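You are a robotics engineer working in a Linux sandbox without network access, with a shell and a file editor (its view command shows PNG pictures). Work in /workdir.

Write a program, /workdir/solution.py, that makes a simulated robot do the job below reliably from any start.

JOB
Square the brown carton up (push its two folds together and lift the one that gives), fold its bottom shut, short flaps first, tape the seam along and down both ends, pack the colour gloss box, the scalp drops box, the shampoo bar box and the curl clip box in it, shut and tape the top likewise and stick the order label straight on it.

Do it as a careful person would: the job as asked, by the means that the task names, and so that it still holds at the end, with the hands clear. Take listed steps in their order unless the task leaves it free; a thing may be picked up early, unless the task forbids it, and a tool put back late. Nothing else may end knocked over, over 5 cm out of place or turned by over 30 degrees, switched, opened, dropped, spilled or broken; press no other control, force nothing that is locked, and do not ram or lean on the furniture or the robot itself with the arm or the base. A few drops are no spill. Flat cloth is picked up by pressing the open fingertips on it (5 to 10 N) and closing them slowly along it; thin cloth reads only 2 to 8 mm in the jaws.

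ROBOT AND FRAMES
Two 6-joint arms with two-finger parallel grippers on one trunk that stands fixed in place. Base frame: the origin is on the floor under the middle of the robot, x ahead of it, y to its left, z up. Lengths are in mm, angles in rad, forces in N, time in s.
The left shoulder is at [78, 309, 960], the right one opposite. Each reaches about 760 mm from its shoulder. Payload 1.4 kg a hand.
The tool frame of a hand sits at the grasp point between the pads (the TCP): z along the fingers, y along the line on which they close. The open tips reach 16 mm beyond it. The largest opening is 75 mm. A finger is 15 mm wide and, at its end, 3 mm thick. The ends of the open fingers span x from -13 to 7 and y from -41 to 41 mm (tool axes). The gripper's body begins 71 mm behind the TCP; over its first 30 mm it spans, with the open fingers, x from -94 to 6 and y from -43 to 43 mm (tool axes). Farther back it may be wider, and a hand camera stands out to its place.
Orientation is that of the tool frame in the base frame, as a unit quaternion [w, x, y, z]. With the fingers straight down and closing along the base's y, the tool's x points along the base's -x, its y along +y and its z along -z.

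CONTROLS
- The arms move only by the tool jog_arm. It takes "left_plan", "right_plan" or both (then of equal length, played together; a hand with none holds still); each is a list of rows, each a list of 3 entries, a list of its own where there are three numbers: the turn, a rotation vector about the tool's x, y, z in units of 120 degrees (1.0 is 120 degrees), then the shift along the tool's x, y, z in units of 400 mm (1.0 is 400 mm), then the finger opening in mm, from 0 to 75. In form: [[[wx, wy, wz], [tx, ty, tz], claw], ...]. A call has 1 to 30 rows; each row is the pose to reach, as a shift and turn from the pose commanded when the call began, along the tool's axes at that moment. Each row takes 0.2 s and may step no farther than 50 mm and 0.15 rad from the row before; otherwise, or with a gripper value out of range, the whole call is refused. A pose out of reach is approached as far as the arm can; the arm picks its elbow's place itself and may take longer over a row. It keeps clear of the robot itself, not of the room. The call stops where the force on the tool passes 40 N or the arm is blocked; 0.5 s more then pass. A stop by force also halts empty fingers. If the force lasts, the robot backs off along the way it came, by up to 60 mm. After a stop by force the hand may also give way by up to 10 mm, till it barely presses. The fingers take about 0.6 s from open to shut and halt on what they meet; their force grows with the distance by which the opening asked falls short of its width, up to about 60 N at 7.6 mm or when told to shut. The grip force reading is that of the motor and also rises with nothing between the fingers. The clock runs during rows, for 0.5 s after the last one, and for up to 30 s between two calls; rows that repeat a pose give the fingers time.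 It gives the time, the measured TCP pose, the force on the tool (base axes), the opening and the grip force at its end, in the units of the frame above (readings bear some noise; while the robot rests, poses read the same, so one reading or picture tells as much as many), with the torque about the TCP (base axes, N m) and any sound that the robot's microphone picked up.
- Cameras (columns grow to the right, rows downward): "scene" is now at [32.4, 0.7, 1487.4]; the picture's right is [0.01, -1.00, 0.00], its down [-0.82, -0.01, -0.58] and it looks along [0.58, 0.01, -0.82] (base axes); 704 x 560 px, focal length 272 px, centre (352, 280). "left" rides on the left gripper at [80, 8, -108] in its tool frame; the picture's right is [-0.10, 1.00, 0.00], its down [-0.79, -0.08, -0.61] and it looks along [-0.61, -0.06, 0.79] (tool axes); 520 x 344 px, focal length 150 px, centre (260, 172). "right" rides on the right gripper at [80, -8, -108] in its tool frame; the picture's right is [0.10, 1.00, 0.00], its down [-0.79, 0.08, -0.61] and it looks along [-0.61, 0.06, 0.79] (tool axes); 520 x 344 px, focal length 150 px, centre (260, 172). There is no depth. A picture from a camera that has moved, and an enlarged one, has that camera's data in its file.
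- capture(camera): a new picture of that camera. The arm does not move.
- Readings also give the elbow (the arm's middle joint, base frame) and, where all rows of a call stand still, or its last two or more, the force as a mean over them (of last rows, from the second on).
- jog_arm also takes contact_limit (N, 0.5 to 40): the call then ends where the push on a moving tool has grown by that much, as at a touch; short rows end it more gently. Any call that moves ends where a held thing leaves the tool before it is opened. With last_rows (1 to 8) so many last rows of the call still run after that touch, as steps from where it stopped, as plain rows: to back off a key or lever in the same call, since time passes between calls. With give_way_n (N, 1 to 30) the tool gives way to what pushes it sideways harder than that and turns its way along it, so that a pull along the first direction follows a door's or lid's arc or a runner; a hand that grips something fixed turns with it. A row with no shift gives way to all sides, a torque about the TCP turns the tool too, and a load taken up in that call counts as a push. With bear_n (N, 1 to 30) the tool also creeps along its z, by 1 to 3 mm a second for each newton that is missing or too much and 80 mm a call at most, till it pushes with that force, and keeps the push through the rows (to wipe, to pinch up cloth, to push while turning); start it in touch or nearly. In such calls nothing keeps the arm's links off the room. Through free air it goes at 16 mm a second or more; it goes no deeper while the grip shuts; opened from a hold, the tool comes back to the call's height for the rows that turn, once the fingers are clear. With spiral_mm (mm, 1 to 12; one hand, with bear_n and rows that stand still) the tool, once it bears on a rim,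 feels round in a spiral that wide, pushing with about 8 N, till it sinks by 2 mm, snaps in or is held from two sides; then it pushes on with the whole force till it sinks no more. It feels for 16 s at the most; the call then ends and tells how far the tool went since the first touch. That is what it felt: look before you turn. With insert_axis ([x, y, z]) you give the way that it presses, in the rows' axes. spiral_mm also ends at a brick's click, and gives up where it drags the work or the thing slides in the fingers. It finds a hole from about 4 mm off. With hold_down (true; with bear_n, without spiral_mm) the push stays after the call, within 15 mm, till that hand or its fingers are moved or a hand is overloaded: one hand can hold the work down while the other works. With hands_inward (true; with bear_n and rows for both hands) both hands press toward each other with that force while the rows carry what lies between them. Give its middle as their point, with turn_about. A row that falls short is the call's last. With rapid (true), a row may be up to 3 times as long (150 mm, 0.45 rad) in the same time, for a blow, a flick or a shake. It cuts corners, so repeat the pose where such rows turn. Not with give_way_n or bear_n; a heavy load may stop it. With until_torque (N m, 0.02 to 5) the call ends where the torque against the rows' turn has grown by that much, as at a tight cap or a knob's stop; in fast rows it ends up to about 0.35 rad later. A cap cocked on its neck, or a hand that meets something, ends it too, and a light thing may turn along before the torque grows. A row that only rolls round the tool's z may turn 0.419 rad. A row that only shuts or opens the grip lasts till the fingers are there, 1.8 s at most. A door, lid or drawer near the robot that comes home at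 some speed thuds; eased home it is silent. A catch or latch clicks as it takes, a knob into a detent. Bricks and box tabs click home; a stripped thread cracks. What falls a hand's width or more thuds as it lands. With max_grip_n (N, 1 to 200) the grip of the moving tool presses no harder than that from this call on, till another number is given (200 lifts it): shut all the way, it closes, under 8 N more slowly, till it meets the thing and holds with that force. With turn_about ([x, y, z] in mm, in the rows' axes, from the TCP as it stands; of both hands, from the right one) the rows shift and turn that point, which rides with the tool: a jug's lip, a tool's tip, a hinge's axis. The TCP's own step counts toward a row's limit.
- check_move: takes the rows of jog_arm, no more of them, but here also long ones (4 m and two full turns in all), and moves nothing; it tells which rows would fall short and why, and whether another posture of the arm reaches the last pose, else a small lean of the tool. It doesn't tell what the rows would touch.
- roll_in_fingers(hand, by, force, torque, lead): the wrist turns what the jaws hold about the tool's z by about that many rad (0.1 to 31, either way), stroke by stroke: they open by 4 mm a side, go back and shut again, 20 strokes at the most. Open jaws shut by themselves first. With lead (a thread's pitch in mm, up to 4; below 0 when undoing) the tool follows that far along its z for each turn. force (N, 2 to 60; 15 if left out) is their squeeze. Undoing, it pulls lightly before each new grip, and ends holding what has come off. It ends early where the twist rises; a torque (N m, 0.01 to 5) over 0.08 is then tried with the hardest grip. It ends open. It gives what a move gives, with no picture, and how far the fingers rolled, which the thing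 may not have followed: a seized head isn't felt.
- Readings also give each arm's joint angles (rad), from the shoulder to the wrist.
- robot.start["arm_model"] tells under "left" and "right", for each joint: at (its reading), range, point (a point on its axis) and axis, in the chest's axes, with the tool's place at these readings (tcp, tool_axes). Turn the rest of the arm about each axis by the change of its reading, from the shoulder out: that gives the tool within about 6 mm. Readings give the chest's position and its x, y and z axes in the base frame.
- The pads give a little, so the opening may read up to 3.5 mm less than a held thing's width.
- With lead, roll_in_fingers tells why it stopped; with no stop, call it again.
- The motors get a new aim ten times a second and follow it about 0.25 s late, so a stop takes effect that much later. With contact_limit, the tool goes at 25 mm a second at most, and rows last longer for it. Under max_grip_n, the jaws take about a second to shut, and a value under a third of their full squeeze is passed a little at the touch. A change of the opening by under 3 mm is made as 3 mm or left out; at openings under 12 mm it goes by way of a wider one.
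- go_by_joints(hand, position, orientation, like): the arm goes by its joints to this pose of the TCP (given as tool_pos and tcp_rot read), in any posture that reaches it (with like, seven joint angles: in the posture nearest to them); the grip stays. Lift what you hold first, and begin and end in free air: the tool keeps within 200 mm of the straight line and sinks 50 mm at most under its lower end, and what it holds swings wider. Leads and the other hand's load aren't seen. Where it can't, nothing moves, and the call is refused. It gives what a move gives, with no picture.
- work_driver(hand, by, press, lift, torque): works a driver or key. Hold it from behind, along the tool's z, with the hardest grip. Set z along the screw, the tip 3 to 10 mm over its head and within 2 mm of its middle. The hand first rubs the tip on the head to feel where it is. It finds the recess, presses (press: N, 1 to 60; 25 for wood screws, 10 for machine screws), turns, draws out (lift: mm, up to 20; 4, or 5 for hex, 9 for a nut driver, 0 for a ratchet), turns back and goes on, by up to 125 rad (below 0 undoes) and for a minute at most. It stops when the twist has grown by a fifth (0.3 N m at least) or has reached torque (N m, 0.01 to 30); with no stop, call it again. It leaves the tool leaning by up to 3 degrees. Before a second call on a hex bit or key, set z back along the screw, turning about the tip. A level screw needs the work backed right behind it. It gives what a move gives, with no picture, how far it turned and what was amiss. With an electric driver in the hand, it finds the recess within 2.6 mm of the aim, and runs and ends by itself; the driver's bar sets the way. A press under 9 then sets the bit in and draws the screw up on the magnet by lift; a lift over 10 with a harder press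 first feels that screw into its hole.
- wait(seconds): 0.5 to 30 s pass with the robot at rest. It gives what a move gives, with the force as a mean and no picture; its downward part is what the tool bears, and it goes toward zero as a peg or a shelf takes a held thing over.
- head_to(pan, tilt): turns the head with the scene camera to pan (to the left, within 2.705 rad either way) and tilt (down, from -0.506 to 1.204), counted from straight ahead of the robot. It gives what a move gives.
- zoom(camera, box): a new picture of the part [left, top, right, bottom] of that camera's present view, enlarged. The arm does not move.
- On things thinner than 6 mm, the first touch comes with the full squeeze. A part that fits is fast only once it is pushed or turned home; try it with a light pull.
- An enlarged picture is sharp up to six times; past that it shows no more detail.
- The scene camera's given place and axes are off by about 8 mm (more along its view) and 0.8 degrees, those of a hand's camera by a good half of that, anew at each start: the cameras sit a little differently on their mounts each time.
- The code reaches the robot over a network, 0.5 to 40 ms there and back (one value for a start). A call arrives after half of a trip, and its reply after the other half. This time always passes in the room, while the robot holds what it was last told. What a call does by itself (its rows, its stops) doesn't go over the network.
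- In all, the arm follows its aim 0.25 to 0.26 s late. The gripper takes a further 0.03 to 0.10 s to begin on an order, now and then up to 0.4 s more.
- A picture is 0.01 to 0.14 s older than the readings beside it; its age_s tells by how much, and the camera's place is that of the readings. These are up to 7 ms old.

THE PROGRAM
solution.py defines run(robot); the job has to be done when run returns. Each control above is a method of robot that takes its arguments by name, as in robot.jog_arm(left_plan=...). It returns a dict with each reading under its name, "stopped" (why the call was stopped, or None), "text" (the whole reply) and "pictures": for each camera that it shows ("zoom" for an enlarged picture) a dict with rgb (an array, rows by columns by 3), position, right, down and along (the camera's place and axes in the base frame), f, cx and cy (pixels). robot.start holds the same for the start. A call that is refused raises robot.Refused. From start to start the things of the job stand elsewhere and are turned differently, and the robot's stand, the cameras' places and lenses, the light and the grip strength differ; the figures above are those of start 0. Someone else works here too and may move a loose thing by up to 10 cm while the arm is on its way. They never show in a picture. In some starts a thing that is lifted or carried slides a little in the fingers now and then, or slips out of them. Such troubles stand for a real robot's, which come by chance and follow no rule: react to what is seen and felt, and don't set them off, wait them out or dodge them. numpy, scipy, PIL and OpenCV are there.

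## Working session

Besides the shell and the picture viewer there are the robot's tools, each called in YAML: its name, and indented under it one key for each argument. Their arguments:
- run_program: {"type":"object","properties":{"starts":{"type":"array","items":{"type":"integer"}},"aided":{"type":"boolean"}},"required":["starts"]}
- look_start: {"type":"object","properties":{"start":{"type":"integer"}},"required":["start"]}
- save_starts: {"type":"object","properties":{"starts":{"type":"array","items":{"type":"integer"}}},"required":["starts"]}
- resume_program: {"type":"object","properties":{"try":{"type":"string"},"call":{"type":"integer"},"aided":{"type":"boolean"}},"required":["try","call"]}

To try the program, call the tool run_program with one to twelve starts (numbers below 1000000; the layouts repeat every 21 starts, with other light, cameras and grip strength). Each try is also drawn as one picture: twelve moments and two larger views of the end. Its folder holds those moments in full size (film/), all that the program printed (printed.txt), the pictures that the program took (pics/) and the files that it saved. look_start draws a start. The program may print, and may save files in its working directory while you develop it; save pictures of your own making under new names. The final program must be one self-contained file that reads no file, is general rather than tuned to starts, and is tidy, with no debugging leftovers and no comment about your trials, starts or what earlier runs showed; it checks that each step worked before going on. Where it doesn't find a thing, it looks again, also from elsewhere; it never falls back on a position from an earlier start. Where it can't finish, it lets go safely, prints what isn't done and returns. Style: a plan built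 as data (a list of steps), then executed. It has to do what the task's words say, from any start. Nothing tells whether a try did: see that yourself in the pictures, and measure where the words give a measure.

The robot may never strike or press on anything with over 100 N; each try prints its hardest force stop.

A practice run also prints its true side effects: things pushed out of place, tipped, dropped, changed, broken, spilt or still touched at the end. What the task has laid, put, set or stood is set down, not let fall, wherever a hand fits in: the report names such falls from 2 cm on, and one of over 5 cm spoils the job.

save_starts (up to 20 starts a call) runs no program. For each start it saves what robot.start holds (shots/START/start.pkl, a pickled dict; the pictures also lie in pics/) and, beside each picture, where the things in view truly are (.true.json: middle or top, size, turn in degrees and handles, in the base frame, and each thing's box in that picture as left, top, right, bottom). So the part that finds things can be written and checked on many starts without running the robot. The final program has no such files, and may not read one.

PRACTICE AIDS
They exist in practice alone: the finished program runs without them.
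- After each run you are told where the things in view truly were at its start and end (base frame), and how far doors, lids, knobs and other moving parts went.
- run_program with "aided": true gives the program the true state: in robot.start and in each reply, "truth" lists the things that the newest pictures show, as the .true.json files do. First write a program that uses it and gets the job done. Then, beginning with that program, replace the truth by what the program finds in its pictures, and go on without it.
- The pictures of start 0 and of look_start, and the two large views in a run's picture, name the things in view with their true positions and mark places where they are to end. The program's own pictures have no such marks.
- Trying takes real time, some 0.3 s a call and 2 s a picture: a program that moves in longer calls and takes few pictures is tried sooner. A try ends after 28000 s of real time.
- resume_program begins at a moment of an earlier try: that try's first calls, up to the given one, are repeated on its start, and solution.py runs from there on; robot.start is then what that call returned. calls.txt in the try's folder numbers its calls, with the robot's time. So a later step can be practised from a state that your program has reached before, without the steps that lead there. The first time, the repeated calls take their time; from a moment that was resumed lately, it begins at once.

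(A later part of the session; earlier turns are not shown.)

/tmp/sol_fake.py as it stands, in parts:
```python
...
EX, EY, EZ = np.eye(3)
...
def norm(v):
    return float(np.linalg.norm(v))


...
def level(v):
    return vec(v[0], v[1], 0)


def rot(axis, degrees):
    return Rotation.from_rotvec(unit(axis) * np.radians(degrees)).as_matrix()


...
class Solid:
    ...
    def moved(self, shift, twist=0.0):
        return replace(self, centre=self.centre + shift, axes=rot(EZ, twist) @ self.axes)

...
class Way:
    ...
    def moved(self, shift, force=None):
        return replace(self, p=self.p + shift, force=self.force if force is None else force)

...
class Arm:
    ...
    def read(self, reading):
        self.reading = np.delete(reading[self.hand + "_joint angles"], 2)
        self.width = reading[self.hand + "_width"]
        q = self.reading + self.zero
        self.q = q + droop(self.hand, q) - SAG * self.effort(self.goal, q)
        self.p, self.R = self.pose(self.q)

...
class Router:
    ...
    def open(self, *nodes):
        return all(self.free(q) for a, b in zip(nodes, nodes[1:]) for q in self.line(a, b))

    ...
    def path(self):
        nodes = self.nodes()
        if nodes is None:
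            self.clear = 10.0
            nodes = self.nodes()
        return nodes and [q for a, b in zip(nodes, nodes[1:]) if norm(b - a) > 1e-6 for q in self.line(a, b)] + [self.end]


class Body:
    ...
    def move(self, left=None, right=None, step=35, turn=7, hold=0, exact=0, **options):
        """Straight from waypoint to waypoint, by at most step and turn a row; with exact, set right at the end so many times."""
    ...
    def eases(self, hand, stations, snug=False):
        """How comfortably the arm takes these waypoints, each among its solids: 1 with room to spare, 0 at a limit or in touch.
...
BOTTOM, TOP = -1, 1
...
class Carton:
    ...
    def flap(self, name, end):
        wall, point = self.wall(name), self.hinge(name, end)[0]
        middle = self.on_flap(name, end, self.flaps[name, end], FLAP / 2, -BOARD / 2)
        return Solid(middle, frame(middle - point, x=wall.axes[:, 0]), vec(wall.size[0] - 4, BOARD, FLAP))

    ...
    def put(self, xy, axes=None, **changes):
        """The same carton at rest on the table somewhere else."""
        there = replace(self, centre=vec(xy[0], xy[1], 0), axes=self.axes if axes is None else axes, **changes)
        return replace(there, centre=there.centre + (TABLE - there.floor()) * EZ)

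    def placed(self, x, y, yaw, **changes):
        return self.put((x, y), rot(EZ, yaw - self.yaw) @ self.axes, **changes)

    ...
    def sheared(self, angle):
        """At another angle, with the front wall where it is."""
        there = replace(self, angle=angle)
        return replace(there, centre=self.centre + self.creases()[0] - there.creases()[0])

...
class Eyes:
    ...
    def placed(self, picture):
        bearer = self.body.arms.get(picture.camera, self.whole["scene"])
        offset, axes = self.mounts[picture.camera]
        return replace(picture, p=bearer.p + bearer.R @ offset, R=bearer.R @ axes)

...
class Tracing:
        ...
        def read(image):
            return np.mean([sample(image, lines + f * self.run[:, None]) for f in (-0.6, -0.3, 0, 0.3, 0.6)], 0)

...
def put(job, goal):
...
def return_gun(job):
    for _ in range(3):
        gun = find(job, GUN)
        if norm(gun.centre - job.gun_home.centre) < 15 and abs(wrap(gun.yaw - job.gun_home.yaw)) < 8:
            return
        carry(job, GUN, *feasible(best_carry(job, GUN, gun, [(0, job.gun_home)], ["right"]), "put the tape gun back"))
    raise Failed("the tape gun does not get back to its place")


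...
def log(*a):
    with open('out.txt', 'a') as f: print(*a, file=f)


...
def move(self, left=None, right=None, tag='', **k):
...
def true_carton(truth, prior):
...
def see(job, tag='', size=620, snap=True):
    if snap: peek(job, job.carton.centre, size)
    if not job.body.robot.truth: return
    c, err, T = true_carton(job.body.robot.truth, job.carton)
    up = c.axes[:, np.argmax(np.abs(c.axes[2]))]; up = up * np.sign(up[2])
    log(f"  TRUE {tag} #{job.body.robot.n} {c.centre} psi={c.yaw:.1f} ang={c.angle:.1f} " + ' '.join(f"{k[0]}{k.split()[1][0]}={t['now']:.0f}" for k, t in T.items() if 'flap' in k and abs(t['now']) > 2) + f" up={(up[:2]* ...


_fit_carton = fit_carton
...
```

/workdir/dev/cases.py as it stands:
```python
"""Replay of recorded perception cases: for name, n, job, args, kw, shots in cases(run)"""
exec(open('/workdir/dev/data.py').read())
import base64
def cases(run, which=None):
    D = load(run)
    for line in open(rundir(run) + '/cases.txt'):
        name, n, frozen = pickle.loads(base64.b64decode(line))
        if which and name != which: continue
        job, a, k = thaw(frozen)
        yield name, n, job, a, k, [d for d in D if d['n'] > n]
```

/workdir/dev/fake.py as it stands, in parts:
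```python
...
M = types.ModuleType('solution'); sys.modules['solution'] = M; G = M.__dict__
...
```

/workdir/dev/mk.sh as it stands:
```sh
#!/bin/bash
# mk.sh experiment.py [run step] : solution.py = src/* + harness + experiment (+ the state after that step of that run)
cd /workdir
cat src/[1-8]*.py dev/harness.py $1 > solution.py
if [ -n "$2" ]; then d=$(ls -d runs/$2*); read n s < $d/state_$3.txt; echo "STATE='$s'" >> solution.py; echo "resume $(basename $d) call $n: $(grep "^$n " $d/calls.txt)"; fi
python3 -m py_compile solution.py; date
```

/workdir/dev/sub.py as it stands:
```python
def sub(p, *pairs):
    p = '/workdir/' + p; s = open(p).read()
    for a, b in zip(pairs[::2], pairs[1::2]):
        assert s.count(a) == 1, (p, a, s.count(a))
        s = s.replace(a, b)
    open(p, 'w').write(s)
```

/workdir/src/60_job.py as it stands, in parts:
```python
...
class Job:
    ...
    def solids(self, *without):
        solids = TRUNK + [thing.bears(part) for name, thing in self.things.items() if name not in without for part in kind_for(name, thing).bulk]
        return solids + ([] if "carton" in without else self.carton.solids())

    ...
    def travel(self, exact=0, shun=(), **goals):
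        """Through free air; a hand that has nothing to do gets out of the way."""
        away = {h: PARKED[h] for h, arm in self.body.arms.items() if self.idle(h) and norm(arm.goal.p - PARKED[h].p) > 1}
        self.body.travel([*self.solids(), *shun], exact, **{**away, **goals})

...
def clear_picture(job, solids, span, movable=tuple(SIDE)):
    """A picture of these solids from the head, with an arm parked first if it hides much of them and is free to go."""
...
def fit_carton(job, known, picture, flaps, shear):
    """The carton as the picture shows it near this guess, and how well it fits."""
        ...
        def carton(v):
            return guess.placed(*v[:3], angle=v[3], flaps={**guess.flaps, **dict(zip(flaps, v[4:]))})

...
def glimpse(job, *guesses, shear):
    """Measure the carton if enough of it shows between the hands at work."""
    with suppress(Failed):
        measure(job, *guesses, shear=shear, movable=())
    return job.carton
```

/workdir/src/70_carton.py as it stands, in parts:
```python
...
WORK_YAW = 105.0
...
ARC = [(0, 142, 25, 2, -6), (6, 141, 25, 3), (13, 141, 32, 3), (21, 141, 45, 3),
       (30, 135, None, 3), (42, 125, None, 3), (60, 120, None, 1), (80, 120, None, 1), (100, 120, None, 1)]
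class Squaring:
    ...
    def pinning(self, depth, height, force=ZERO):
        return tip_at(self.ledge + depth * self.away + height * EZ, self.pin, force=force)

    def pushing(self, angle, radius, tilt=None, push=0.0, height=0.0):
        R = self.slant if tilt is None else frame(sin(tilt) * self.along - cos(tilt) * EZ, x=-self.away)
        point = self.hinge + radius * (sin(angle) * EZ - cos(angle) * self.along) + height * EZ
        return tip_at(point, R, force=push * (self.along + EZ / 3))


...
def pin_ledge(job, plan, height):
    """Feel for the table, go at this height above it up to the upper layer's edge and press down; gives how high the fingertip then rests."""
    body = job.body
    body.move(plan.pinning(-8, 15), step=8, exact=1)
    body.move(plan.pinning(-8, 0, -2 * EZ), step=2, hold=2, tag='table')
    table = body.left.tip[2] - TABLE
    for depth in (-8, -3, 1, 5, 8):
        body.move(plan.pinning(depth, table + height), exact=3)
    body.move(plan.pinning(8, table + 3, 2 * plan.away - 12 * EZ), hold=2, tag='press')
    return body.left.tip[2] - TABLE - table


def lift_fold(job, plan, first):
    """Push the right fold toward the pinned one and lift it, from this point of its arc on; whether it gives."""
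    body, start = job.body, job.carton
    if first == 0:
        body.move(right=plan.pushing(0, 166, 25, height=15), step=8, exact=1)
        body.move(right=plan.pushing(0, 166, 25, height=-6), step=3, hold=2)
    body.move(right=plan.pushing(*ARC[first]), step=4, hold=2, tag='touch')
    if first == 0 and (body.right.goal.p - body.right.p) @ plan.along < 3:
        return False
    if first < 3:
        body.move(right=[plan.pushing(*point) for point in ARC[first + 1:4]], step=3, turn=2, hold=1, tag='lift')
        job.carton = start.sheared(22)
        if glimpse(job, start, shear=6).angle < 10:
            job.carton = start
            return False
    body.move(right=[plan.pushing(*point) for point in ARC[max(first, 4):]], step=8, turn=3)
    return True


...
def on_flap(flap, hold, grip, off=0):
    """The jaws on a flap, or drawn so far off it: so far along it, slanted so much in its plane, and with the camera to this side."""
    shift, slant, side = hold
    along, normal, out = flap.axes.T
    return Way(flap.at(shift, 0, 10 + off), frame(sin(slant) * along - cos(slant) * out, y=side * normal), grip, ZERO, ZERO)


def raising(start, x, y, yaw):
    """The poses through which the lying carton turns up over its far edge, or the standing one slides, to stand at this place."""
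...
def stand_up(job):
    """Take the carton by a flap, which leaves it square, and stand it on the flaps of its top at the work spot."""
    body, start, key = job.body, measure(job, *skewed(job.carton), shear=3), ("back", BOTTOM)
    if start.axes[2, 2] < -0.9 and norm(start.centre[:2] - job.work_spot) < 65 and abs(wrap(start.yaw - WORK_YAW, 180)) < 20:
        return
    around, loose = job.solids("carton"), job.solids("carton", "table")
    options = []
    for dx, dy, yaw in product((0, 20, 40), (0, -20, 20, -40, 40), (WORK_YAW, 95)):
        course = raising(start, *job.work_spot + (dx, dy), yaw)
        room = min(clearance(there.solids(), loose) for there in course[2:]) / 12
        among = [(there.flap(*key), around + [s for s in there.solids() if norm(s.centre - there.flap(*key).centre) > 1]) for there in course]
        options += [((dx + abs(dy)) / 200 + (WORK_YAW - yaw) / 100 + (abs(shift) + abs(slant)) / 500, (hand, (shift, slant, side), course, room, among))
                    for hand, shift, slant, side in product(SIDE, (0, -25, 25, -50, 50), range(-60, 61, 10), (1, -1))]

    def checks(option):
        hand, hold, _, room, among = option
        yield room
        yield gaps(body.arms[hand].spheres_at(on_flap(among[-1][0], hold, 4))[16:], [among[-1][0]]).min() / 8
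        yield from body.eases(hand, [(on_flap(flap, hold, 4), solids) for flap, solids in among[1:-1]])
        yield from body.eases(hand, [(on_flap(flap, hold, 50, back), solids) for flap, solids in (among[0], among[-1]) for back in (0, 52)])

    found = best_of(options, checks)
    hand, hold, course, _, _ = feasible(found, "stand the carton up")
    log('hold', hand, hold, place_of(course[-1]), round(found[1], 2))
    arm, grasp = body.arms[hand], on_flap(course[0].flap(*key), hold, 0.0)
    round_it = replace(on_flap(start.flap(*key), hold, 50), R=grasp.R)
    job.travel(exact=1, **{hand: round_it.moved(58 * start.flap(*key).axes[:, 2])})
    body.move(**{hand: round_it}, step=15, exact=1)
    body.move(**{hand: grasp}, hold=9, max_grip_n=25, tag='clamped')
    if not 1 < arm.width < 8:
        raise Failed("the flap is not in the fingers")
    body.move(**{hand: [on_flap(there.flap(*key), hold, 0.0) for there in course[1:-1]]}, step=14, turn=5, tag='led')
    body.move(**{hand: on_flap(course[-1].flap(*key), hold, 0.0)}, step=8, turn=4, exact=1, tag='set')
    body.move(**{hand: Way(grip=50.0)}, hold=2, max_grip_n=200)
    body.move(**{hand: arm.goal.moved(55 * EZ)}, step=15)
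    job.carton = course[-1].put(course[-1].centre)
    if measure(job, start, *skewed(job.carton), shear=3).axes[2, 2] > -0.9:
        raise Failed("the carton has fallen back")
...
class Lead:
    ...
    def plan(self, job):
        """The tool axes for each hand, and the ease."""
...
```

```bash
cd /workdir; python3 - <<'E'
import sys; sys.path.insert(0,'dev')
from sub import sub
sub('src/70_carton.py',
'''    body.move(plan.pinning(-8, 15), step=8, exact=1)
    body.move(plan.pinning(-8, 0, -2 * EZ), step=2, hold=2, tag='table')
    table''',
'''    for _ in range(3):
        body.move(plan.pinning(-8, 15), step=8, exact=2)
        body.move(plan.pinning(-8, 0, -2 * EZ), step=2, hold=2, tag='table')
        if norm(level(body.left.p - body.left.goal.p)) < 7:
            break
    table''',
'''def lift_fold(job, plan, first):''',
'''def opens(job, flat):
    """Whether the carton that was so flat has begun to open; it may instead have stayed as it was, or been tilted as a whole."""
    picture = clear_picture(job, flat.solids(), 600, ())
    shapes = [(flat.sheared(angle), rot(flat.along, -tilt)) for angle, tilt in ((22, 0), (20, 3), (2, 0), (2, 20))]
    fits = [fit_carton(job, shape.put(shape.centre, R @ shape.axes), picture, (), 6) for shape, R in shapes]
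    log('  opens', [(round(carton.angle), round(score, 2)) for carton, score in fits]); see(job, snap=False)
    return max(fits, key=lambda pair: pair[1])[0].angle > 12


def lift_fold(job, plan, first):''',
'''    body, start = job.body, job.carton
    if first == 0:
        body.move(right=plan.pushing(0, 166, 25, height=15)''',
'''    body = job.body
    if first == 0:
        body.move(right=plan.pushing(0, 166, 25, height=15)''',
'''        job.carton = start.sheared(22)
        if glimpse(job, start, shear=6).angle < 10:
            job.carton = start
            return False
''',
'''        if not opens(job, job.carton):
            body.move(right=[plan.pushing(*point) for point in ARC[2:0:-1]], step=6)
            return False
''',
'''    def checks(option):
        hand, hold, _, room, among = option
        yield room
''',
'''    def nearing(hold, off):
        return replace(on_flap(start.flap(*key), hold, 50, off), R=on_flap(course[0].flap(*key), hold, 0).R)

    def checks(option):
        hand, hold, _, room, among = option
        yield room
''',
'''        yield from body.eases(hand, [(on_flap(flap, hold, 50, back), solids) for flap, solids in (among[0], among[-1]) for back in (0, 52)])
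''',
'''        yield from body.eases(hand, [(on_flap(among[-1][0], hold, 50, off), among[-1][1]) for off in (0, 52)])
        yield from body.eases(hand, [(nearing(hold, off), among[0][1]) for off in (0, 52)])
''',
'''    arm, grasp = body.arms[hand], on_flap(course[0].flap(*key), hold, 0.0)
    round_it = replace(on_flap(start.flap(*key), hold, 50), R=grasp.R)
    job.travel(exact=1, **{hand: round_it.moved(58 * start.flap(*key).axes[:, 2])})
    body.move(**{hand: round_it}, step=15, exact=1)
    body.move(**{hand: grasp}, hold=9, max_grip_n=25, tag='clamped')
''',
'''    arm = body.arms[hand]
    job.travel(exact=1, **{hand: nearing(hold, 52)})
    body.move(**{hand: nearing(hold, 0)}, step=15, exact=1)
    body.move(**{hand: on_flap(course[0].flap(*key), hold, 0.0)}, hold=9, max_grip_n=25, tag='clamped')
''')
E
cat > /tmp/t1.py <<'E'
exec(open('/workdir/dev/cases.py').read())
import s as S
S.log=lambda *a:None
for run in ['089_start22','089_start23','089_start24','089_start25','089_start26','089_start27','089_start29','089_start30','089_start31','090_start33','090_start34','090_start35','090_start37','090_start39','090_start43']:
      for name,n,job,a,k,shots in cases(run,'measure'):
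        if k.get('shear')!=6: continue
        d=shots[0]; pic=placed(job,d); start=a[0]
        out=[]
        for angle,tilt in ((22,0),(20,3),(2,0),(2,20)):
            g=start.sheared(angle); g=g.put(g.centre,rot(start.along,-tilt)@g.axes)
            c,sc=S._fit_carton(job,g,pic,(),6); out.append(f"{c.angle:.0f}:{sc:.2f}")
        c,err,T=true_carton(d['truth'],start)
        print(run,n,round(c.angle),out,flush=True)
E
python3 /tmp/t1.py; cat /tmp/all.txt; grep -h '^hold' /tmp/fake/*/out.txt; cat dev/fake.py
```

```text
089_start22 292 2 ['3:0.52', '2:0.35', '2:0.51', '-8:0.14']
089_start22 342 2 ['2:0.54', '2:0.36', '2:0.54', '-8:0.17']
089_start23 284 2 ['11:0.25', '12:0.26', '10:0.25', '7:0.42']
089_start23 340 21 ['26:0.35', '20:0.47', '21:0.37', '13:0.25']
089_start24 288 2 ['25:0.19', '22:0.23', '3:0.23', '4:0.44']
089_start24 343 2 ['2:0.44', '4:0.39', '2:0.25', '1:0.15']
089_start24 381 21 ['24:0.30', '21:0.45', '12:0.20', '1:0.23']
089_start25 203 2 ['6:0.39', '15:0.31', '4:0.28', '-5:0.19']
089_start25 308 22 ['22:0.45', '20:0.36', '21:0.46', '2:0.22']
089_start26 246 19 ['21:0.33', '20:0.47', '2:0.19', '2:0.24']
089_start27 284 18 ['20:0.35', '18:0.48', '20:0.35', '-2:0.24']
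089_start29 195 21 ['24:0.38', '19:0.43', '21:0.37', '3:0.23']
089_start30 295 20 ['20:0.42', '19:0.50', '1:0.18', '4:0.24']
089_start31 227 20 ['22:0.34', '20:0.46', '20:0.30', '2:0.25']
090_start33 175 2 ['11:0.24', '22:0.24', '9:0.24', '5:0.45']
090_start34 265 20 ['20:0.42', '18:0.44', '11:0.32', '5:0.17']
090_start35 270 19 ['17:0.35', '20:0.48', '7:0.22', '-3:0.24']
090_start37 260 20 ['21:0.40', '15:0.38', '21:0.40', '1:0.27']
090_start39 172 20 ['23:0.39', '18:0.43', '23:0.39', '1:0.22']
090_start43 173 20 ['20:0.47', '20:0.59', '20:0.47', '-1:0.28']
1 failed in stand 1 carries 2 warn == square done #47 t=99.6 cpu=9.1 solution.Failed: an arm was held up on its way
0 9 carries 0 warn == gunback done #802 t=1647.6 cpu=0.3
2 8 carries 5 warn == gunback done #746 t=1566.6 cpu=0.3
3 8 carries 4 warn == gunback done #749 t=1554.7 cpu=0.3
4 8 carries 2 warn == gunback done #768 t=1624.0 cpu=0.3
5 9 carries 1 warn == gunback done #779 t=1630.7 cpu=0.3
6 10 carries 4 warn == gunback done #786 t=1640.4 cpu=0.3
7 8 carries 2 warn == gunback done #749 t=1550.7 cpu=0.3
8 8 carries 2 warn == gunback done #761 t=1598.3 cpu=0.4
hold left (-50, 50, 1) [ 480.1 -100.   105. ] 0.79
hold left (-25, 50, 1) [ 418.3 -150.   105. ] 0.23
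hold left (-50, 50, 1) [ 418.2 -150.   105. ] 0.79
hold left (-50, 50, 1) [ 420. -150.  105.] 0.79
hold left (-50, 50, 1) [ 420. -150.  105.] 0.79
hold left (-50, 50, 1) [ 427.6 -140.   105. ] 0.79
hold left (-50, 50, 1) [ 419.7 -150.   105. ] 0.79
hold left (-50, 40, 1) [ 419.1 -110.   105. ] 1.0
hold right (-50, -40, 1) [ 418.8 -150.    95. ] 0.56
hold left (-50, 50, 1) [ 432.4 -140.   105. ] 0.79
hold left (-50, 40, 1) [ 419.3 -110.   105. ] 1.0
hold left (-25, 50, 1) [ 417.6 -150.   105. ] 0.6
hold left (-25, 40, 1) [ 429.8 -140.   105. ] 0.89
hold left (-50, 40, 1) [ 426.8 -100.   105. ] 1.0
hold left (-50, 50, 1) [ 418.7 -150.   105. ] 0.79
hold left (-50, 50, 1) [ 424.7 -150.   105. ] 0.79
hold left (-50, 50, 1) [ 425.8 -150.   105. ] 0.79
hold left (-50, 50, 1) [ 420.7 -150.   105. ] 0.66
hold left (-25, 50, 1) [ 436.4 -140.   105. ] 0.69
hold left (-50, 50, 1) [ 426.1 -150.   105. ] 0.79
"""Dry run of solution.py on a perfect robot from the surveyed layouts: fake.py K [last step]"""
import sys, pickle, os, json, types, numpy as np
k = sys.argv[1]; os.makedirs(f'/tmp/fake/{k}', exist_ok=True); os.chdir(f'/tmp/fake/{k}')
if os.path.exists('out.txt'): os.remove('out.txt')
M = types.ModuleType('solution'); sys.modules['solution'] = M; G = M.__dict__
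exec(compile(open('/tmp/sol_fake.py').read(), 'solution.py', 'exec'), G)
class Fake:
    class Refused(Exception): pass
    start = {}; t = 0
    def reply(s):
        out = dict(t=round(s.t, 1), stopped=None, text='')
        for h, a in s.job.body.arms.items():
            q = a.solve(a.goal.moved(-8 * M.unit(a.goal.force)) if h == 'right' and a.goal.force[1] > 1.5 and s.job.carton.angle < 12 and s.job.body.left.goal.force[2] < -10 else a.goal); q = np.clip(q - a.zero - M.droop(h, q) + M.SAG * a.effort(a.goal, q), M.LOW, M.HIGH)
            out.update({h + '_joint angles': np.insert(q, 2, 0), h + '_width': s.width(h, a), h + '_force': [0, 0, 0]})
        return out
    def width(s, h, a):
        if a.goal.grip: a.had = None; return a.goal.grip
        if getattr(a, 'had', None): return a.had
        if a.width > 15:
            for n, t in s.job.things.items():
                if n in M.BOXES and np.linalg.norm(t.centre - a.goal.p) < 55: a.had = t.size[0]; return a.had
                if n == M.GUN and np.linalg.norm(t.centre - a.goal.p) < 90: a.had = 21.8; return 21.8
            if np.linalg.norm(s.job.carton.flap('back', -1).centre - a.goal.p) < 60: a.had = 3; return 3
        return 0.0
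    def jog_arm(s, **k): s.t += 0.5 + 0.2 * len(k.get('left_plan') or k.get('right_plan')); return s.reply()
    def wait(s, seconds): s.t += seconds; return s.reply()
    def go_by_joints(s, **k): s.t += 0.7; return s.reply()
f = Fake()
_thaw = M.thaw
def thaw(o):
    x = _thaw(o)
    if isinstance(x, M.Job):
        f.job = x
        for a, v in dict(work_spot=None,packing_spot=None, lane=None, gun_home=None, stroked=None, taped=set()).items(): vars(x).setdefault(a, v)
        vars(x.carton).setdefault('goods', {})
    return x
M.thaw = thaw
M.Eyes.look = lambda *a, **k: None
def measure(job, *guesses, movable=tuple(M.SIDE), **k):
    c = job.carton
    for key, a in c.flaps.items():
        if key[0] in M.SHORT and 78 < a < 84: c.flaps[key] = 85
    M.clear_picture(job, c.solids(), 500, movable); return c
def find(job, name):
    M.clear_picture(job, M.kind_for(name, job.things[name]).parts(M.place_of(job.things[name])), 300); return job.things[name]
M.measure, M.find = measure, find
M.seen_from = lambda job, hand, name, thing: thing
M.label_on_carton = lambda job, near, sure: near
M.check_feeder = lambda job: None
M.shows_tape = lambda *a: True
M.reseat = M.peek = M.see = lambda *a, **k: None
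M.Arm.learn = lambda *a: None
for name in ('wall_taped', 'label_pose'):
    if 'FAKE_' + name in G: G[name] = G['FAKE_' + name]
if len(sys.argv) > 3: M.STATE = open(f'state_{sys.argv[3]}.txt').read().split()[1]
else: M.STATE = open(f'/workdir/v/lay/{k}.txt').read().split()[1]
if len(sys.argv) > 2 and sys.argv[2] != '-': M.STEPS = M.STEPS[:[s[0] for s in M.STEPS].index(sys.argv[2]) + 1]
M.RETRY = False
M.run(f)
```

```bash
cd /workdir; python3 - <<'E'
import sys; sys.path.insert(0,'dev')
from sub import sub
sub('src/70_carton.py',
'''    def nearing(hold, off):
        return replace(on_flap(start.flap(*key), hold, 50, off), R=on_flap(course[0].flap(*key), hold, 0).R)
''',
'''    def nearing(hold, off):
        return replace(on_flap(start.flap(*key), hold, 50, off), R=on_flap(gripped, hold, 0).R)
''',
'''    options = []
    for dx, dy, yaw in product((0, 20, 40)''',
'''    gripped, options = raising(start, *job.work_spot, WORK_YAW)[0].flap(*key), []
    for dx, dy, yaw in product((0, 20, 40)''',
'''    body.move(**{hand: on_flap(course[0].flap(*key), hold, 0.0)}, hold=9''',
'''    body.move(**{hand: on_flap(gripped, hold, 0.0)}, hold=9''')
sub('dev/fake.py', "M.shows_tape = lambda *a: True", "M.shows_tape = M.opens = lambda *a: True")
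E
cat > dev/x26.py <<'E'
STEPS=[('stand',stand_up),('short',fold_short,BOTTOM),('long',fold_long,BOTTOM)]
RETRY=True
E
dev/mk.sh dev/x26.py 090_start35 stand
```

```text
resume 090_start35 call 292: 292 581.6 s zoom
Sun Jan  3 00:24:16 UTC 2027
```

resume_program:
  try: "090_start35"
  call: 292
  aided: true

```text
start 35: the program ran to its end; ended at 1113 s after 242 calls; force stops 0; side effects: none; picture: runs/094_start35/film.png
truly, at the start (base frame, mm): brown carton middle [527.0, -153.0, 742.0], turned -84.0 degrees; colour gloss box middle [578.0, 162.0, 758.0], turned -60.0 degrees; brown carton inside top [485.0, -158.0, 818.0], turned -84.0 degrees; scalp drops box middle [428.0, 216.0, 758.0], turned -29.0 degrees; shampoo bar box middle [444.0, 47.0, 755.0], turned -62.0 degrees; curl clip box middle [621.0, 45.0, 752.0], turned -40.0 degrees; order label middle [718.0, 123.0, 815.0], turned -94.0 degrees; brown carton left bottom flap middle [441.0, -127.0, 748.0], turned to 0.0 degrees (shut 90.0, open 0.0); brown carton front bottom flap middle [441.0, -162.0, 742.0], turned to 0.0 degrees (shut 90.0, open 0.0); brown carton left wall middle [523.0, -118.0, 748.0], turned to 2.0 degrees (shut 90.0, open 0.0); brown carton back bottom flap middle [457.0, -311.0, 751.0], turned to 0.0 degrees (shut 90.0, open 0.0); brown carton back wall middle [542.0, -302.0, 751.0], turned to 178.0 degrees (shut 90.0, open 0.0); brown carton left top flap middle [605.0, -110.0, 748.0], turned to 0.0 degrees (shut 90.0, open 0.0); brown carton front top flap middle [613.0, -144.0, 742.0], turned to 0.0 degrees (shut 90.0, open 0.0); brown carton back top flap middle [628.0, -293.0, 751.0], turned to 0.0 degrees (shut 90.0, open 0.0)
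truly, at the end (base frame, mm): brown carton middle [349.0, -173.0, 864.0], turned -75.0 degrees; colour gloss box middle [578.0, 162.0, 758.0], turned -60.0 degrees; scalp drops box middle [428.0, 216.0, 758.0], turned -29.0 degrees; shampoo bar box middle [441.0, 325.0, 755.0], turned -86.0 degrees; curl clip box middle [442.0, 102.0, 752.0], turned -119.0 degrees; order label middle [718.0, 123.0, 815.0], turned -94.0 degrees; brown carton right wall middle [452.0, -262.0, 864.0], turned to 89.6 degrees (shut 90.0, open 0.0); brown carton right bottom flap middle [443.0, -226.0, 910.0], turned to 86.9 degrees (shut 90.0, open 0.0); brown carton front bottom flap middle [379.0, -166.0, 935.0], turned to 52.6 degrees (shut 90.0, open 0.0)
truly, parts that move: brown carton left bottom flap turns from 90 (shut) to 0 (open) degrees: 0 at the start, -0.1 to 152.4 on the way, 91.2 at the end; brown carton front bottom flap turns from 90 (shut) to 0 (open) degrees: 0 at the start, -1.4 to 90.3 on the way, 52.6 at the end; brown carton left wall turns from 90 (shut) to 0 (open) degrees: 2 at the start, 2 to 92 on the way, 89.6 at the end; brown carton back bottom flap turns from 90 (shut) to 0 (open) degrees: 0 at the start, -1 to 89 on the way, 40.9 at the end; brown carton back wall turns from 90 (shut) to 0 (open) degrees: 178 at the start, 88 to 178 on the way, 90.4 at the end; brown carton left top flap turns from 90 (shut) to 0 (open) degrees: 0 at the start, 0 to 1.4 on the way, 0.1 at the end; brown carton front top flap turns from 90 (shut) to 0 (open) degrees: 0 at the start, -3.5 to 1.9 on the way, 1 at the end; brown carton back top flap turns from 90 (shut) to 0 (open) degrees: 0 at the start, -0.3 to 0.7 on the way, 0 at the end
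```

```bash
cd /workdir; cut -c1-200 runs/094_start35/out.txt | grep -v '^cwd' | awk '!/trace/ || NR%3==0' | head -90; cat /tmp/all.txt
```

```text
  seen #293 [ 428.3 -148.1  864. ] psi=105.6 ang=85.8  s=[0.47, 0.47, 0.32, 0.31, 0.47, 0.36] moved=[0. 0.] 0.0
  TRUE  #293 [ 438.9 -150.   864. ] psi=105.5 ang=85.9  up=[0. 0.] n=11
aim 1.0 [('l', 1.0, [0.26, -0.29, -0.92], [-0.96, -0.19, -0.21]), ('r', 1.0, [0.14, 0.3, -0.94], [-0.96, -0.19, -0.21])]
aim 1.0 [('l', 1.0, [0.26, -0.29, -0.92], [-0.96, -0.19, -0.21]), ('r', 1.0, [0.14, 0.3, -0.94], [-0.96, -0.19, -0.21])]
fold {'left': (('left', -1), 0.0), 'right': (('right', -1), 0.0)}
  seen #299 [ 428.1 -147.4  864. ] psi=105.7 ang=86.3  s=[0.49, 0.49] moved=[-0.2  0.7] 0.0
  TRUE  #299 [ 439. -150.  864.] psi=105.5 ang=85.9  up=[0. 0.] n=11
  near #302 t=601.1 l tip=[395.7 -54.7 965.1] e=[-1.   0.  -2.4] re=[ 0.3  0.2 -0.4] w=49.4
  near #302 t=601.1 r tip=[ 449.8 -241.   964.3] e=[-1.7  0.2 -1.6] re=[-0.   0.1  0.2] w=49.2
  trace 2 f=1.5 lag=-2 l a=18 e=[-2. -3.  2.] r a=18 e=[5. 2. 2.]
  trace 5 f=1.5 lag=-1 l a=45 e=[-2. -3.  1.] r a=45 e=[3. 2. 2.]
  trace 8 f=1.7 lag=-2 l a=72 e=[-2. -2. -2.] r a=72 e=[3. 2. 1.]
  seen #322 [ 430.5 -148.3  864. ] psi=102.1 ang=87.0 rb=43 lb=43 s=[0.51, 0.52, 0.45, 0.49, 0.43] moved=[ 2.4 -0.9] 0.1
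  TRUE  #322 [ 440.8 -150.7  864. ] psi=102.1 ang=87.1 rb=43 up=[0. 0.] n=5
aim 0.78 [('l', np.float64(0.8), [0.06, -0.4, -0.91], [-0.14, 0.9, -0.41]), ('r', np.float64(0.78), [0.04, 0.35, -0.94], [0.21, -0.92, -0.34])]
aim 0.78 [('l', np.float64(0.8), [0.06, -0.4, -0.91], [-0.14, 0.9, -0.41]), ('r', np.float64(0.78), [0.04, 0.35, -0.94], [0.21, -0.92, -0.34])]
fold {'left': (('left', -1), 0.0), 'right': (('right', -1), 0.0)}
  seen #329 [ 430.5 -148.2  864. ] psi=102.2 ang=87.3 rb=43 lb=43 s=[0.51, 0.52] moved=[-0.   0.1] 0.1
  TRUE  #329 [ 441.  -150.5  864. ] psi=102.0 ang=87.1 lb=43 rb=43 up=[0. 0.] n=11
  near #331 t=658.4 l tip=[410.3 -62.9 946.7] e=[-0.5  0.  -1.1] re=[ 0.1  0.1 -0.3] w=0.0
  near #331 t=658.4 r tip=[ 451.8 -236.2  946.5] e=[-0.3 -0.9 -0.5] re=[0. 0. 0.] w=0.0
  trace 2 f=0.9 lag=-4 l a=61 e=[ 1.  3. -6.] r a=61 e=[ 0. -2. -2.]
  trace 5 f=0.9 lag=-2 l a=88 e=[ 1.  6. -0.] r a=88 e=[-0. -4. -2.]
  trace 8 f=0.8 lag=3 l a=115 e=[ 2. -1.  3.] r a=115 e=[ 2.  0. -0.]
  trace 11 f=0.8 lag=-5 l a=142 e=[-4.  2. -4.] r a=142 e=[ 1.  1. -2.]
  seen #354 [ 430.9 -147.8  864. ] psi=101.9 ang=87.2 rb=89 lb=89 s=[0.51, 0.51, 0.46, 0.43, 0.4] moved=[0.4 0.4] -0.3
  TRUE  #354 [ 440.8 -149.6  864. ] psi=102.0 ang=87.4 rb=86 up=[-0.  0.] n=5
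== short done #354 t=693.4 cpu=30.1
  seen #358 [ 430.9 -147.8  864. ] psi=102.0 ang=87.3 rb=89 lb=89 s=[0.51, 0.51, 0.51, 0.51, 0.51] moved=[ 0. -0.] 0.0
  TRUE  #358 [ 440.8 -149.6  864. ] psi=102.0 ang=87.4 rb=86 up=[-0.  0.] n=5
aim -0.02 [('l', 0.65, [0.2, -0.35, -0.91], [-0.87, -0.5, -0.0]), ('r', -0.02, [-0.06, 0.58, -0.81], [-0.52, -0.71, -0.48])]
aim -0.02 [('l', -0.02, [0.13, -0.73, -0.67], [0.06, 0.68, -0.73]), ('r', 1.0, [0.21, -0.0, -0.98], [-0.49, 0.87, -0.1])]
aim 0.18 [('l', np.float64(0.18), [0.57, -0.48, -0.67], [-0.26, 0.67, -0.7]), ('r', np.float64(0.92), [0.54, 0.24, -0.81], [0.48, -0.87, 0.06])]
aim 0.78 [('l', np.float64(0.78), [0.72, -0.49, -0.5], [-0.13, 0.61, -0.78]), ('r', np.float64(0.85), [0.41, -0.0, -0.91], [-0.46, 0.87, -0.2])]
aim 0.78 [('l', np.float64(0.78), [0.72, -0.49, -0.5], [-0.13, 0.61, -0.78]), ('r', np.float64(0.85), [0.41, -0.0, -0.91], [-0.46, 0.87, -0.2])]
fold {'left': (('front', -1), 0.0), 'right': (('back', -1), 0.0)}
  seen #369 [ 430.7 -147.9  864. ] psi=102.2 ang=87.1 rb=89 lb=89 s=[0.48, 0.49] moved=[-0.2 -0. ] 0.2
  TRUE  #369 [ 441.2 -149.5  864. ] psi=101.7 ang=87.4 lb=92 rb=86 up=[0. 0.] n=11
  near #372 t=764.6 l tip=[ 344.  -161.4  895.3] e=[-0.   1.2 -1.7] re=[0.1 0.1 0. ] w=0.0
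  near #372 t=764.6 r tip=[ 518.3 -135.1  967.3] e=[-0.3  0.4  1.3] re=[ 0.5 -0.4 -0.4] w=0.0
  trace 1 f=1.0 lag=12 l a=0 e=[-6. -1. -4.] r a=10 e=[5. 2. 3.]
  trace 2 f=2.0 lag=-14 l a=0 e=[ 4.  5. -2.] r a=19 e=[-6. -1. -7.]
  trace 5 f=1.2 lag=8 l a=0 e=[-0.  2. -2.] r a=46 e=[8. 1. 4.]
  trace 7 f=1.6 lag=-2 l a=0 e=[ 0.  2. -2.] r a=64 e=[ 1.  1. -3.]
  trace 10 f=1.5 lag=-0 l a=0 e=[-1.  1. -2.] r a=90 e=[ 2.  0. -0.]
  seen #397 [ 428.1 -149.5  864. ] psi=98.9 ang=88.2 rb=89 bb=51 lb=89 s=[0.49, 0.49, 0.5, 0.49, 0.5] moved=[-2.7 -1.6] -3.3
  TRUE  #397 [ 441.1 -152.6  864. ] psi=98.7 ang=88.3 rb=88 up=[0. 0.] n=5
aim 0.95 [('l', np.float64(0.95), [0.72, -0.49, -0.5], [-0.69, -0.62, -0.38]), ('r', 1.0, [0.0, 0.41, -0.91], [-0.0, -0.91, -0.41])]
aim 0.01 [('l', np.float64(0.01), [0.13, -0.73, -0.67], [0.54, 0.62, -0.57]), ('r', 1.0, [0.21, -0.0, -0.98], [-0.49, 0.87, -0.1])]
aim 0.95 [('l', np.float64(0.95), [0.72, -0.49, -0.5], [-0.69, -0.62, -0.38]), ('r', 1.0, [0.0, 0.41, -0.91], [-0.0, -0.91, -0.41])]
fold {'left': (('front', -1), 0.0), 'right': (('back', -1), 0.0)}
  seen #408 [ 428.1 -149.5  864. ] psi=98.9 ang=88.0 rb=89 bb=51 lb=89 s=[0.52, 0.52] moved=[-0.  0.] -0.0
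  TRUE  #408 [ 441.3 -152.   864. ] psi=98.9 ang=88.3 bb=51 rb=88 lb=92 up=[-0. -0.] n=11
  near #411 t=852.0 l tip=[ 337.3 -166.3  964.3] e=[ 0.2 -0.8  3.9] re=[-0.4 -0.3 -0.1] w=0.0
  near #411 t=852.0 r tip=[ 515.  -137.3  902.1] e=[-1.  -0.3  1.3] re=[-0.  -0.1 -0. ] w=0.0
  trace 1 f=1.0 lag=4 l a=9 e=[-7. -0. -5.] r a=0 e=[-0.  1. -2.]
  trace 3 f=1.7 lag=11 l a=27 e=[-16.  -5.  -9.] r a=0 e=[ 3. -0.  0.]
  trace 3 f=3.0 lag=10 l a=27 e=[-17.  -1. -13.] r a=0 e=[ 3. -0.  0.]
  trace 3 f=3.5 lag=8 l a=27 e=[-19.   2. -18.] r a=0 e=[4. 1. 0.]
  trace 4 f=3.5 lag=10 l a=36 e=[-25.   2. -23.] r a=0 e=[5. 1. 0.]
  trace 4 f=3.5 lag=11 l a=36 e=[-24.   2. -23.] r a=0 e=[6. 0. 1.]
  trace 4 f=3.5 lag=10 l a=36 e=[-24.   3. -23.] r a=0 e=[ 6.  0. -3.]
  trace 4 f=3.5 lag=10 l a=36 e=[-23.   3. -23.] r a=0 e=[ 6.  1. -4.]
  seen #446 [ 434.1 -149.   864. ] psi=91.1 ang=90.8 fb=9 rb=89 bb=52 lb=89 s=[0.49, 0.49, 0.49, 0.49, 0.49] moved=[6.1 0.5] -7.8
  TRUE  #446 [ 444.6 -151.4  864. ] psi=91.3 ang=90.6 rb=86 up=[-0.  0.] n=4
aim 1.0 [('l', 1.0, [-0.06, -0.58, -0.81], [-1.0, 0.02, 0.06]), ('r', 1.0, [0.0, 0.41, -0.91], [0.0, 0.91, 0.41])]
aim 1.0 [('l', 1.0, [-0.06, -0.58, -0.81], [-1.0, 0.02, 0.06]), ('r', 1.0, [0.0, 0.41, -0.91], [0.0, 0.91, 0.41])]
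  near #452 t=925.2 l tip=[422.3 -23.6 881.1] e=[-3.5  2.4 -3.3] re=[0.4 1.  0.1] w=0.0
  near #452 t=925.2 r tip=[ 438.5 -272.8  884.7] e=[-0.1  0.3  0.3] re=[ 0.1  0.2 -0.3] w=0.0
  ?? near #452 l e=[-3.5  2.4 -3.3] p=[423.5 -14.3 894.1] q=[0.48, 0.85, 1.13, 0.92, 0.99, 0.56] dq=[ 0.1  0.  -0.8 -0.3  0.1 -0.1] cmd=[ 0.5 -1.8  0.7 -0.9 -1.1 -0.8] apart=229 trunk=137
  seen #458 [ 421.6 -147.9  864. ] psi=104.1 ang=90.5 fb=9 rb=89 bb=52 lb=89 s=[0.51, 0.51] moved=[-1.4  2.1] -0.9
  TRUE  #458 [ 432.3 -149.5  864. ] psi=104.1 ang=90.6 lb=91 rb=86 bb=51 fb=9 up=[0. 0.] n=11
aim 0.83 [('l', 1.0, [0.37, -0.64, -0.67], [0.87, 0.5, -0.0]), ('r', 0.84, [0.0, 0.41, -0.91], [-0.87, 0.46, 0.2])]
aim 0.51 [('l', np.float64(0.51), [0.06, -0.86, -0.5], [-0.47, 0.42, -0.78]), ('r', 1.0, [0.21, -0.0, -0.98], [-0.98, -0.0, -0.21])]
aim 0.83 [('l', 1.0, [0.37, -0.64, -0.67], [0.87, 0.5, -0.0]), ('r', 0.84, [0.0, 0.41, -0.91], [-0.87, 0.46, 0.2])]
fold {'left': (('front', -1), 0.0), 'right': (('back', -1), 0.0)}
  seen #467 [ 419.5 -147.4  864. ] psi=104.1 ang=90.2 fb=9 rb=89 bb=52 lb=89 s=[0.55, 0.28] moved=[-2.1  0.5] -0.1
  TRUE  #467 [ 432.4 -149.5  864. ] psi=104.0 ang=90.6 fb=9 bb=51 rb=86 lb=91 up=[-0. -0.] n=11
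  near #470 t=967.1 l tip=[ 340.  -168.7  964.1] e=[-0.4 -0.8  0.1] re=[-0.1  0.2 -0.2] w=0.0
  near #470 t=967.1 r tip=[ 508.1 -127.1  900.9] e=[ 0.7 -1.2  0.6] re=[-0.1 -0.  -0.3] w=0.0
  trace 1 f=1.7 lag=6 l a=18 e=[-9. -2. -7.] r a=0 e=[ 3.  1. -3.]
  trace 1 f=2.5 lag=6 l a=18 e=[-8. -1. -6.] r a=0 e=[ 2.  2. -2.]
  seen #489 [ 363.5 -160.7  864. ] psi=96.9 ang=89.2 fb=25 rb=89 bb=43 lb=89 s=[0.31, 0.48, 0.45, 0.48, 0.48] moved=[-56.  -13.3] -7.2
  TRUE  #489 [ 378.4 -162.9  861.4] psi=96.5 ang=89.6 rb=86 fb=30 up=[-2.6  0. ] n=6
aim 1.0 [('l', 1.0, [-0.29, -0.51, -0.81], [-0.4, -0.7, 0.59]), ('r', 1.0, [0.0, 0.41, -0.91], [0.0, 0.91, 0.41])]
aim 1.0 [('l', 1.0, [-0.29, -0.51, -0.81], [-0.4, -0.7, 0.59]), ('r', 1.0, [0.0, 0.41, -0.91], [0.0, 0.91, 0.41])]
  near #495 t=1028.5 l tip=[347.9 -37.3 882.7] e=[-1.8 -0.8 -1. ] re=[-0.1  0.5 -0.1] w=0.0
  near #495 t=1028.5 r tip=[ 377.5 -283.7  885.1] e=[-0.3  0.4  0.7] re=[0.1 0.2 0.1] w=0.0
  seen #500 [ 421.4 -150.2  864. ] psi=103.6 ang=91.1 fb=25 rb=89 bb=43 lb=89 s=[0.46, 0.47] moved=[-1.5 -0.2] -1.4
  TRUE  #500 [ 432.  -152.2  864. ] psi=103.5 ang=91.1 rb=86 lb=91 bb=41 fb=30 up=[-0. -0.] n=11
1 failed in stand 1 carries 2 warn == square done #47 t=99.6 cpu=9.1 solution.Failed: an arm was held up on its way
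0 9 carries 0 warn == gunback done #802 t=1647.6 cpu=0.3
2 8 carries 5 warn == gunback done #746 t=1566.6 cpu=0.3
3 8 carries 4 warn == gunback done #749 t=1554.7 cpu=0.3
4 8 carries 2 warn == gunback done #768 t=1624.0 cpu=0.3
5 9 carries 1 warn == gunback done #779 t=1630.7 cpu=0.3
6 10 carries 4 warn == gunback done #786 t=1640.4 cpu=0.3
7 8 carries 2 warn == gunback done #749 t=1550.7 cpu=0.3
8 8 carries 2 warn == gunback done #761 t=1598.3 cpu=0.4
9 10 carries 3 warn == gunback done #788 t=1627.2 cpu=0.3
10 9 carries 5 warn == gunback done #796 t=1653.6 cpu=0.2
11 9 carries 1 warn == gunback done #810 t=1683.6 cpu=0.3
12 7 carries 4 warn == gunback done #745 t=1553.1 cpu=0.3
13 10 carries 1 warn == gunback done #806 t=1691.6 cpu=0.3
14 9 carries 1 warn == gunback done #873 t=1627.1 cpu=0.3
15 8 carries 2 warn == gunback done #855 t=1566.1 cpu=0.3
16 9 carries 1 warn == gunback done #880 t=1615.4 cpu=0.3
```

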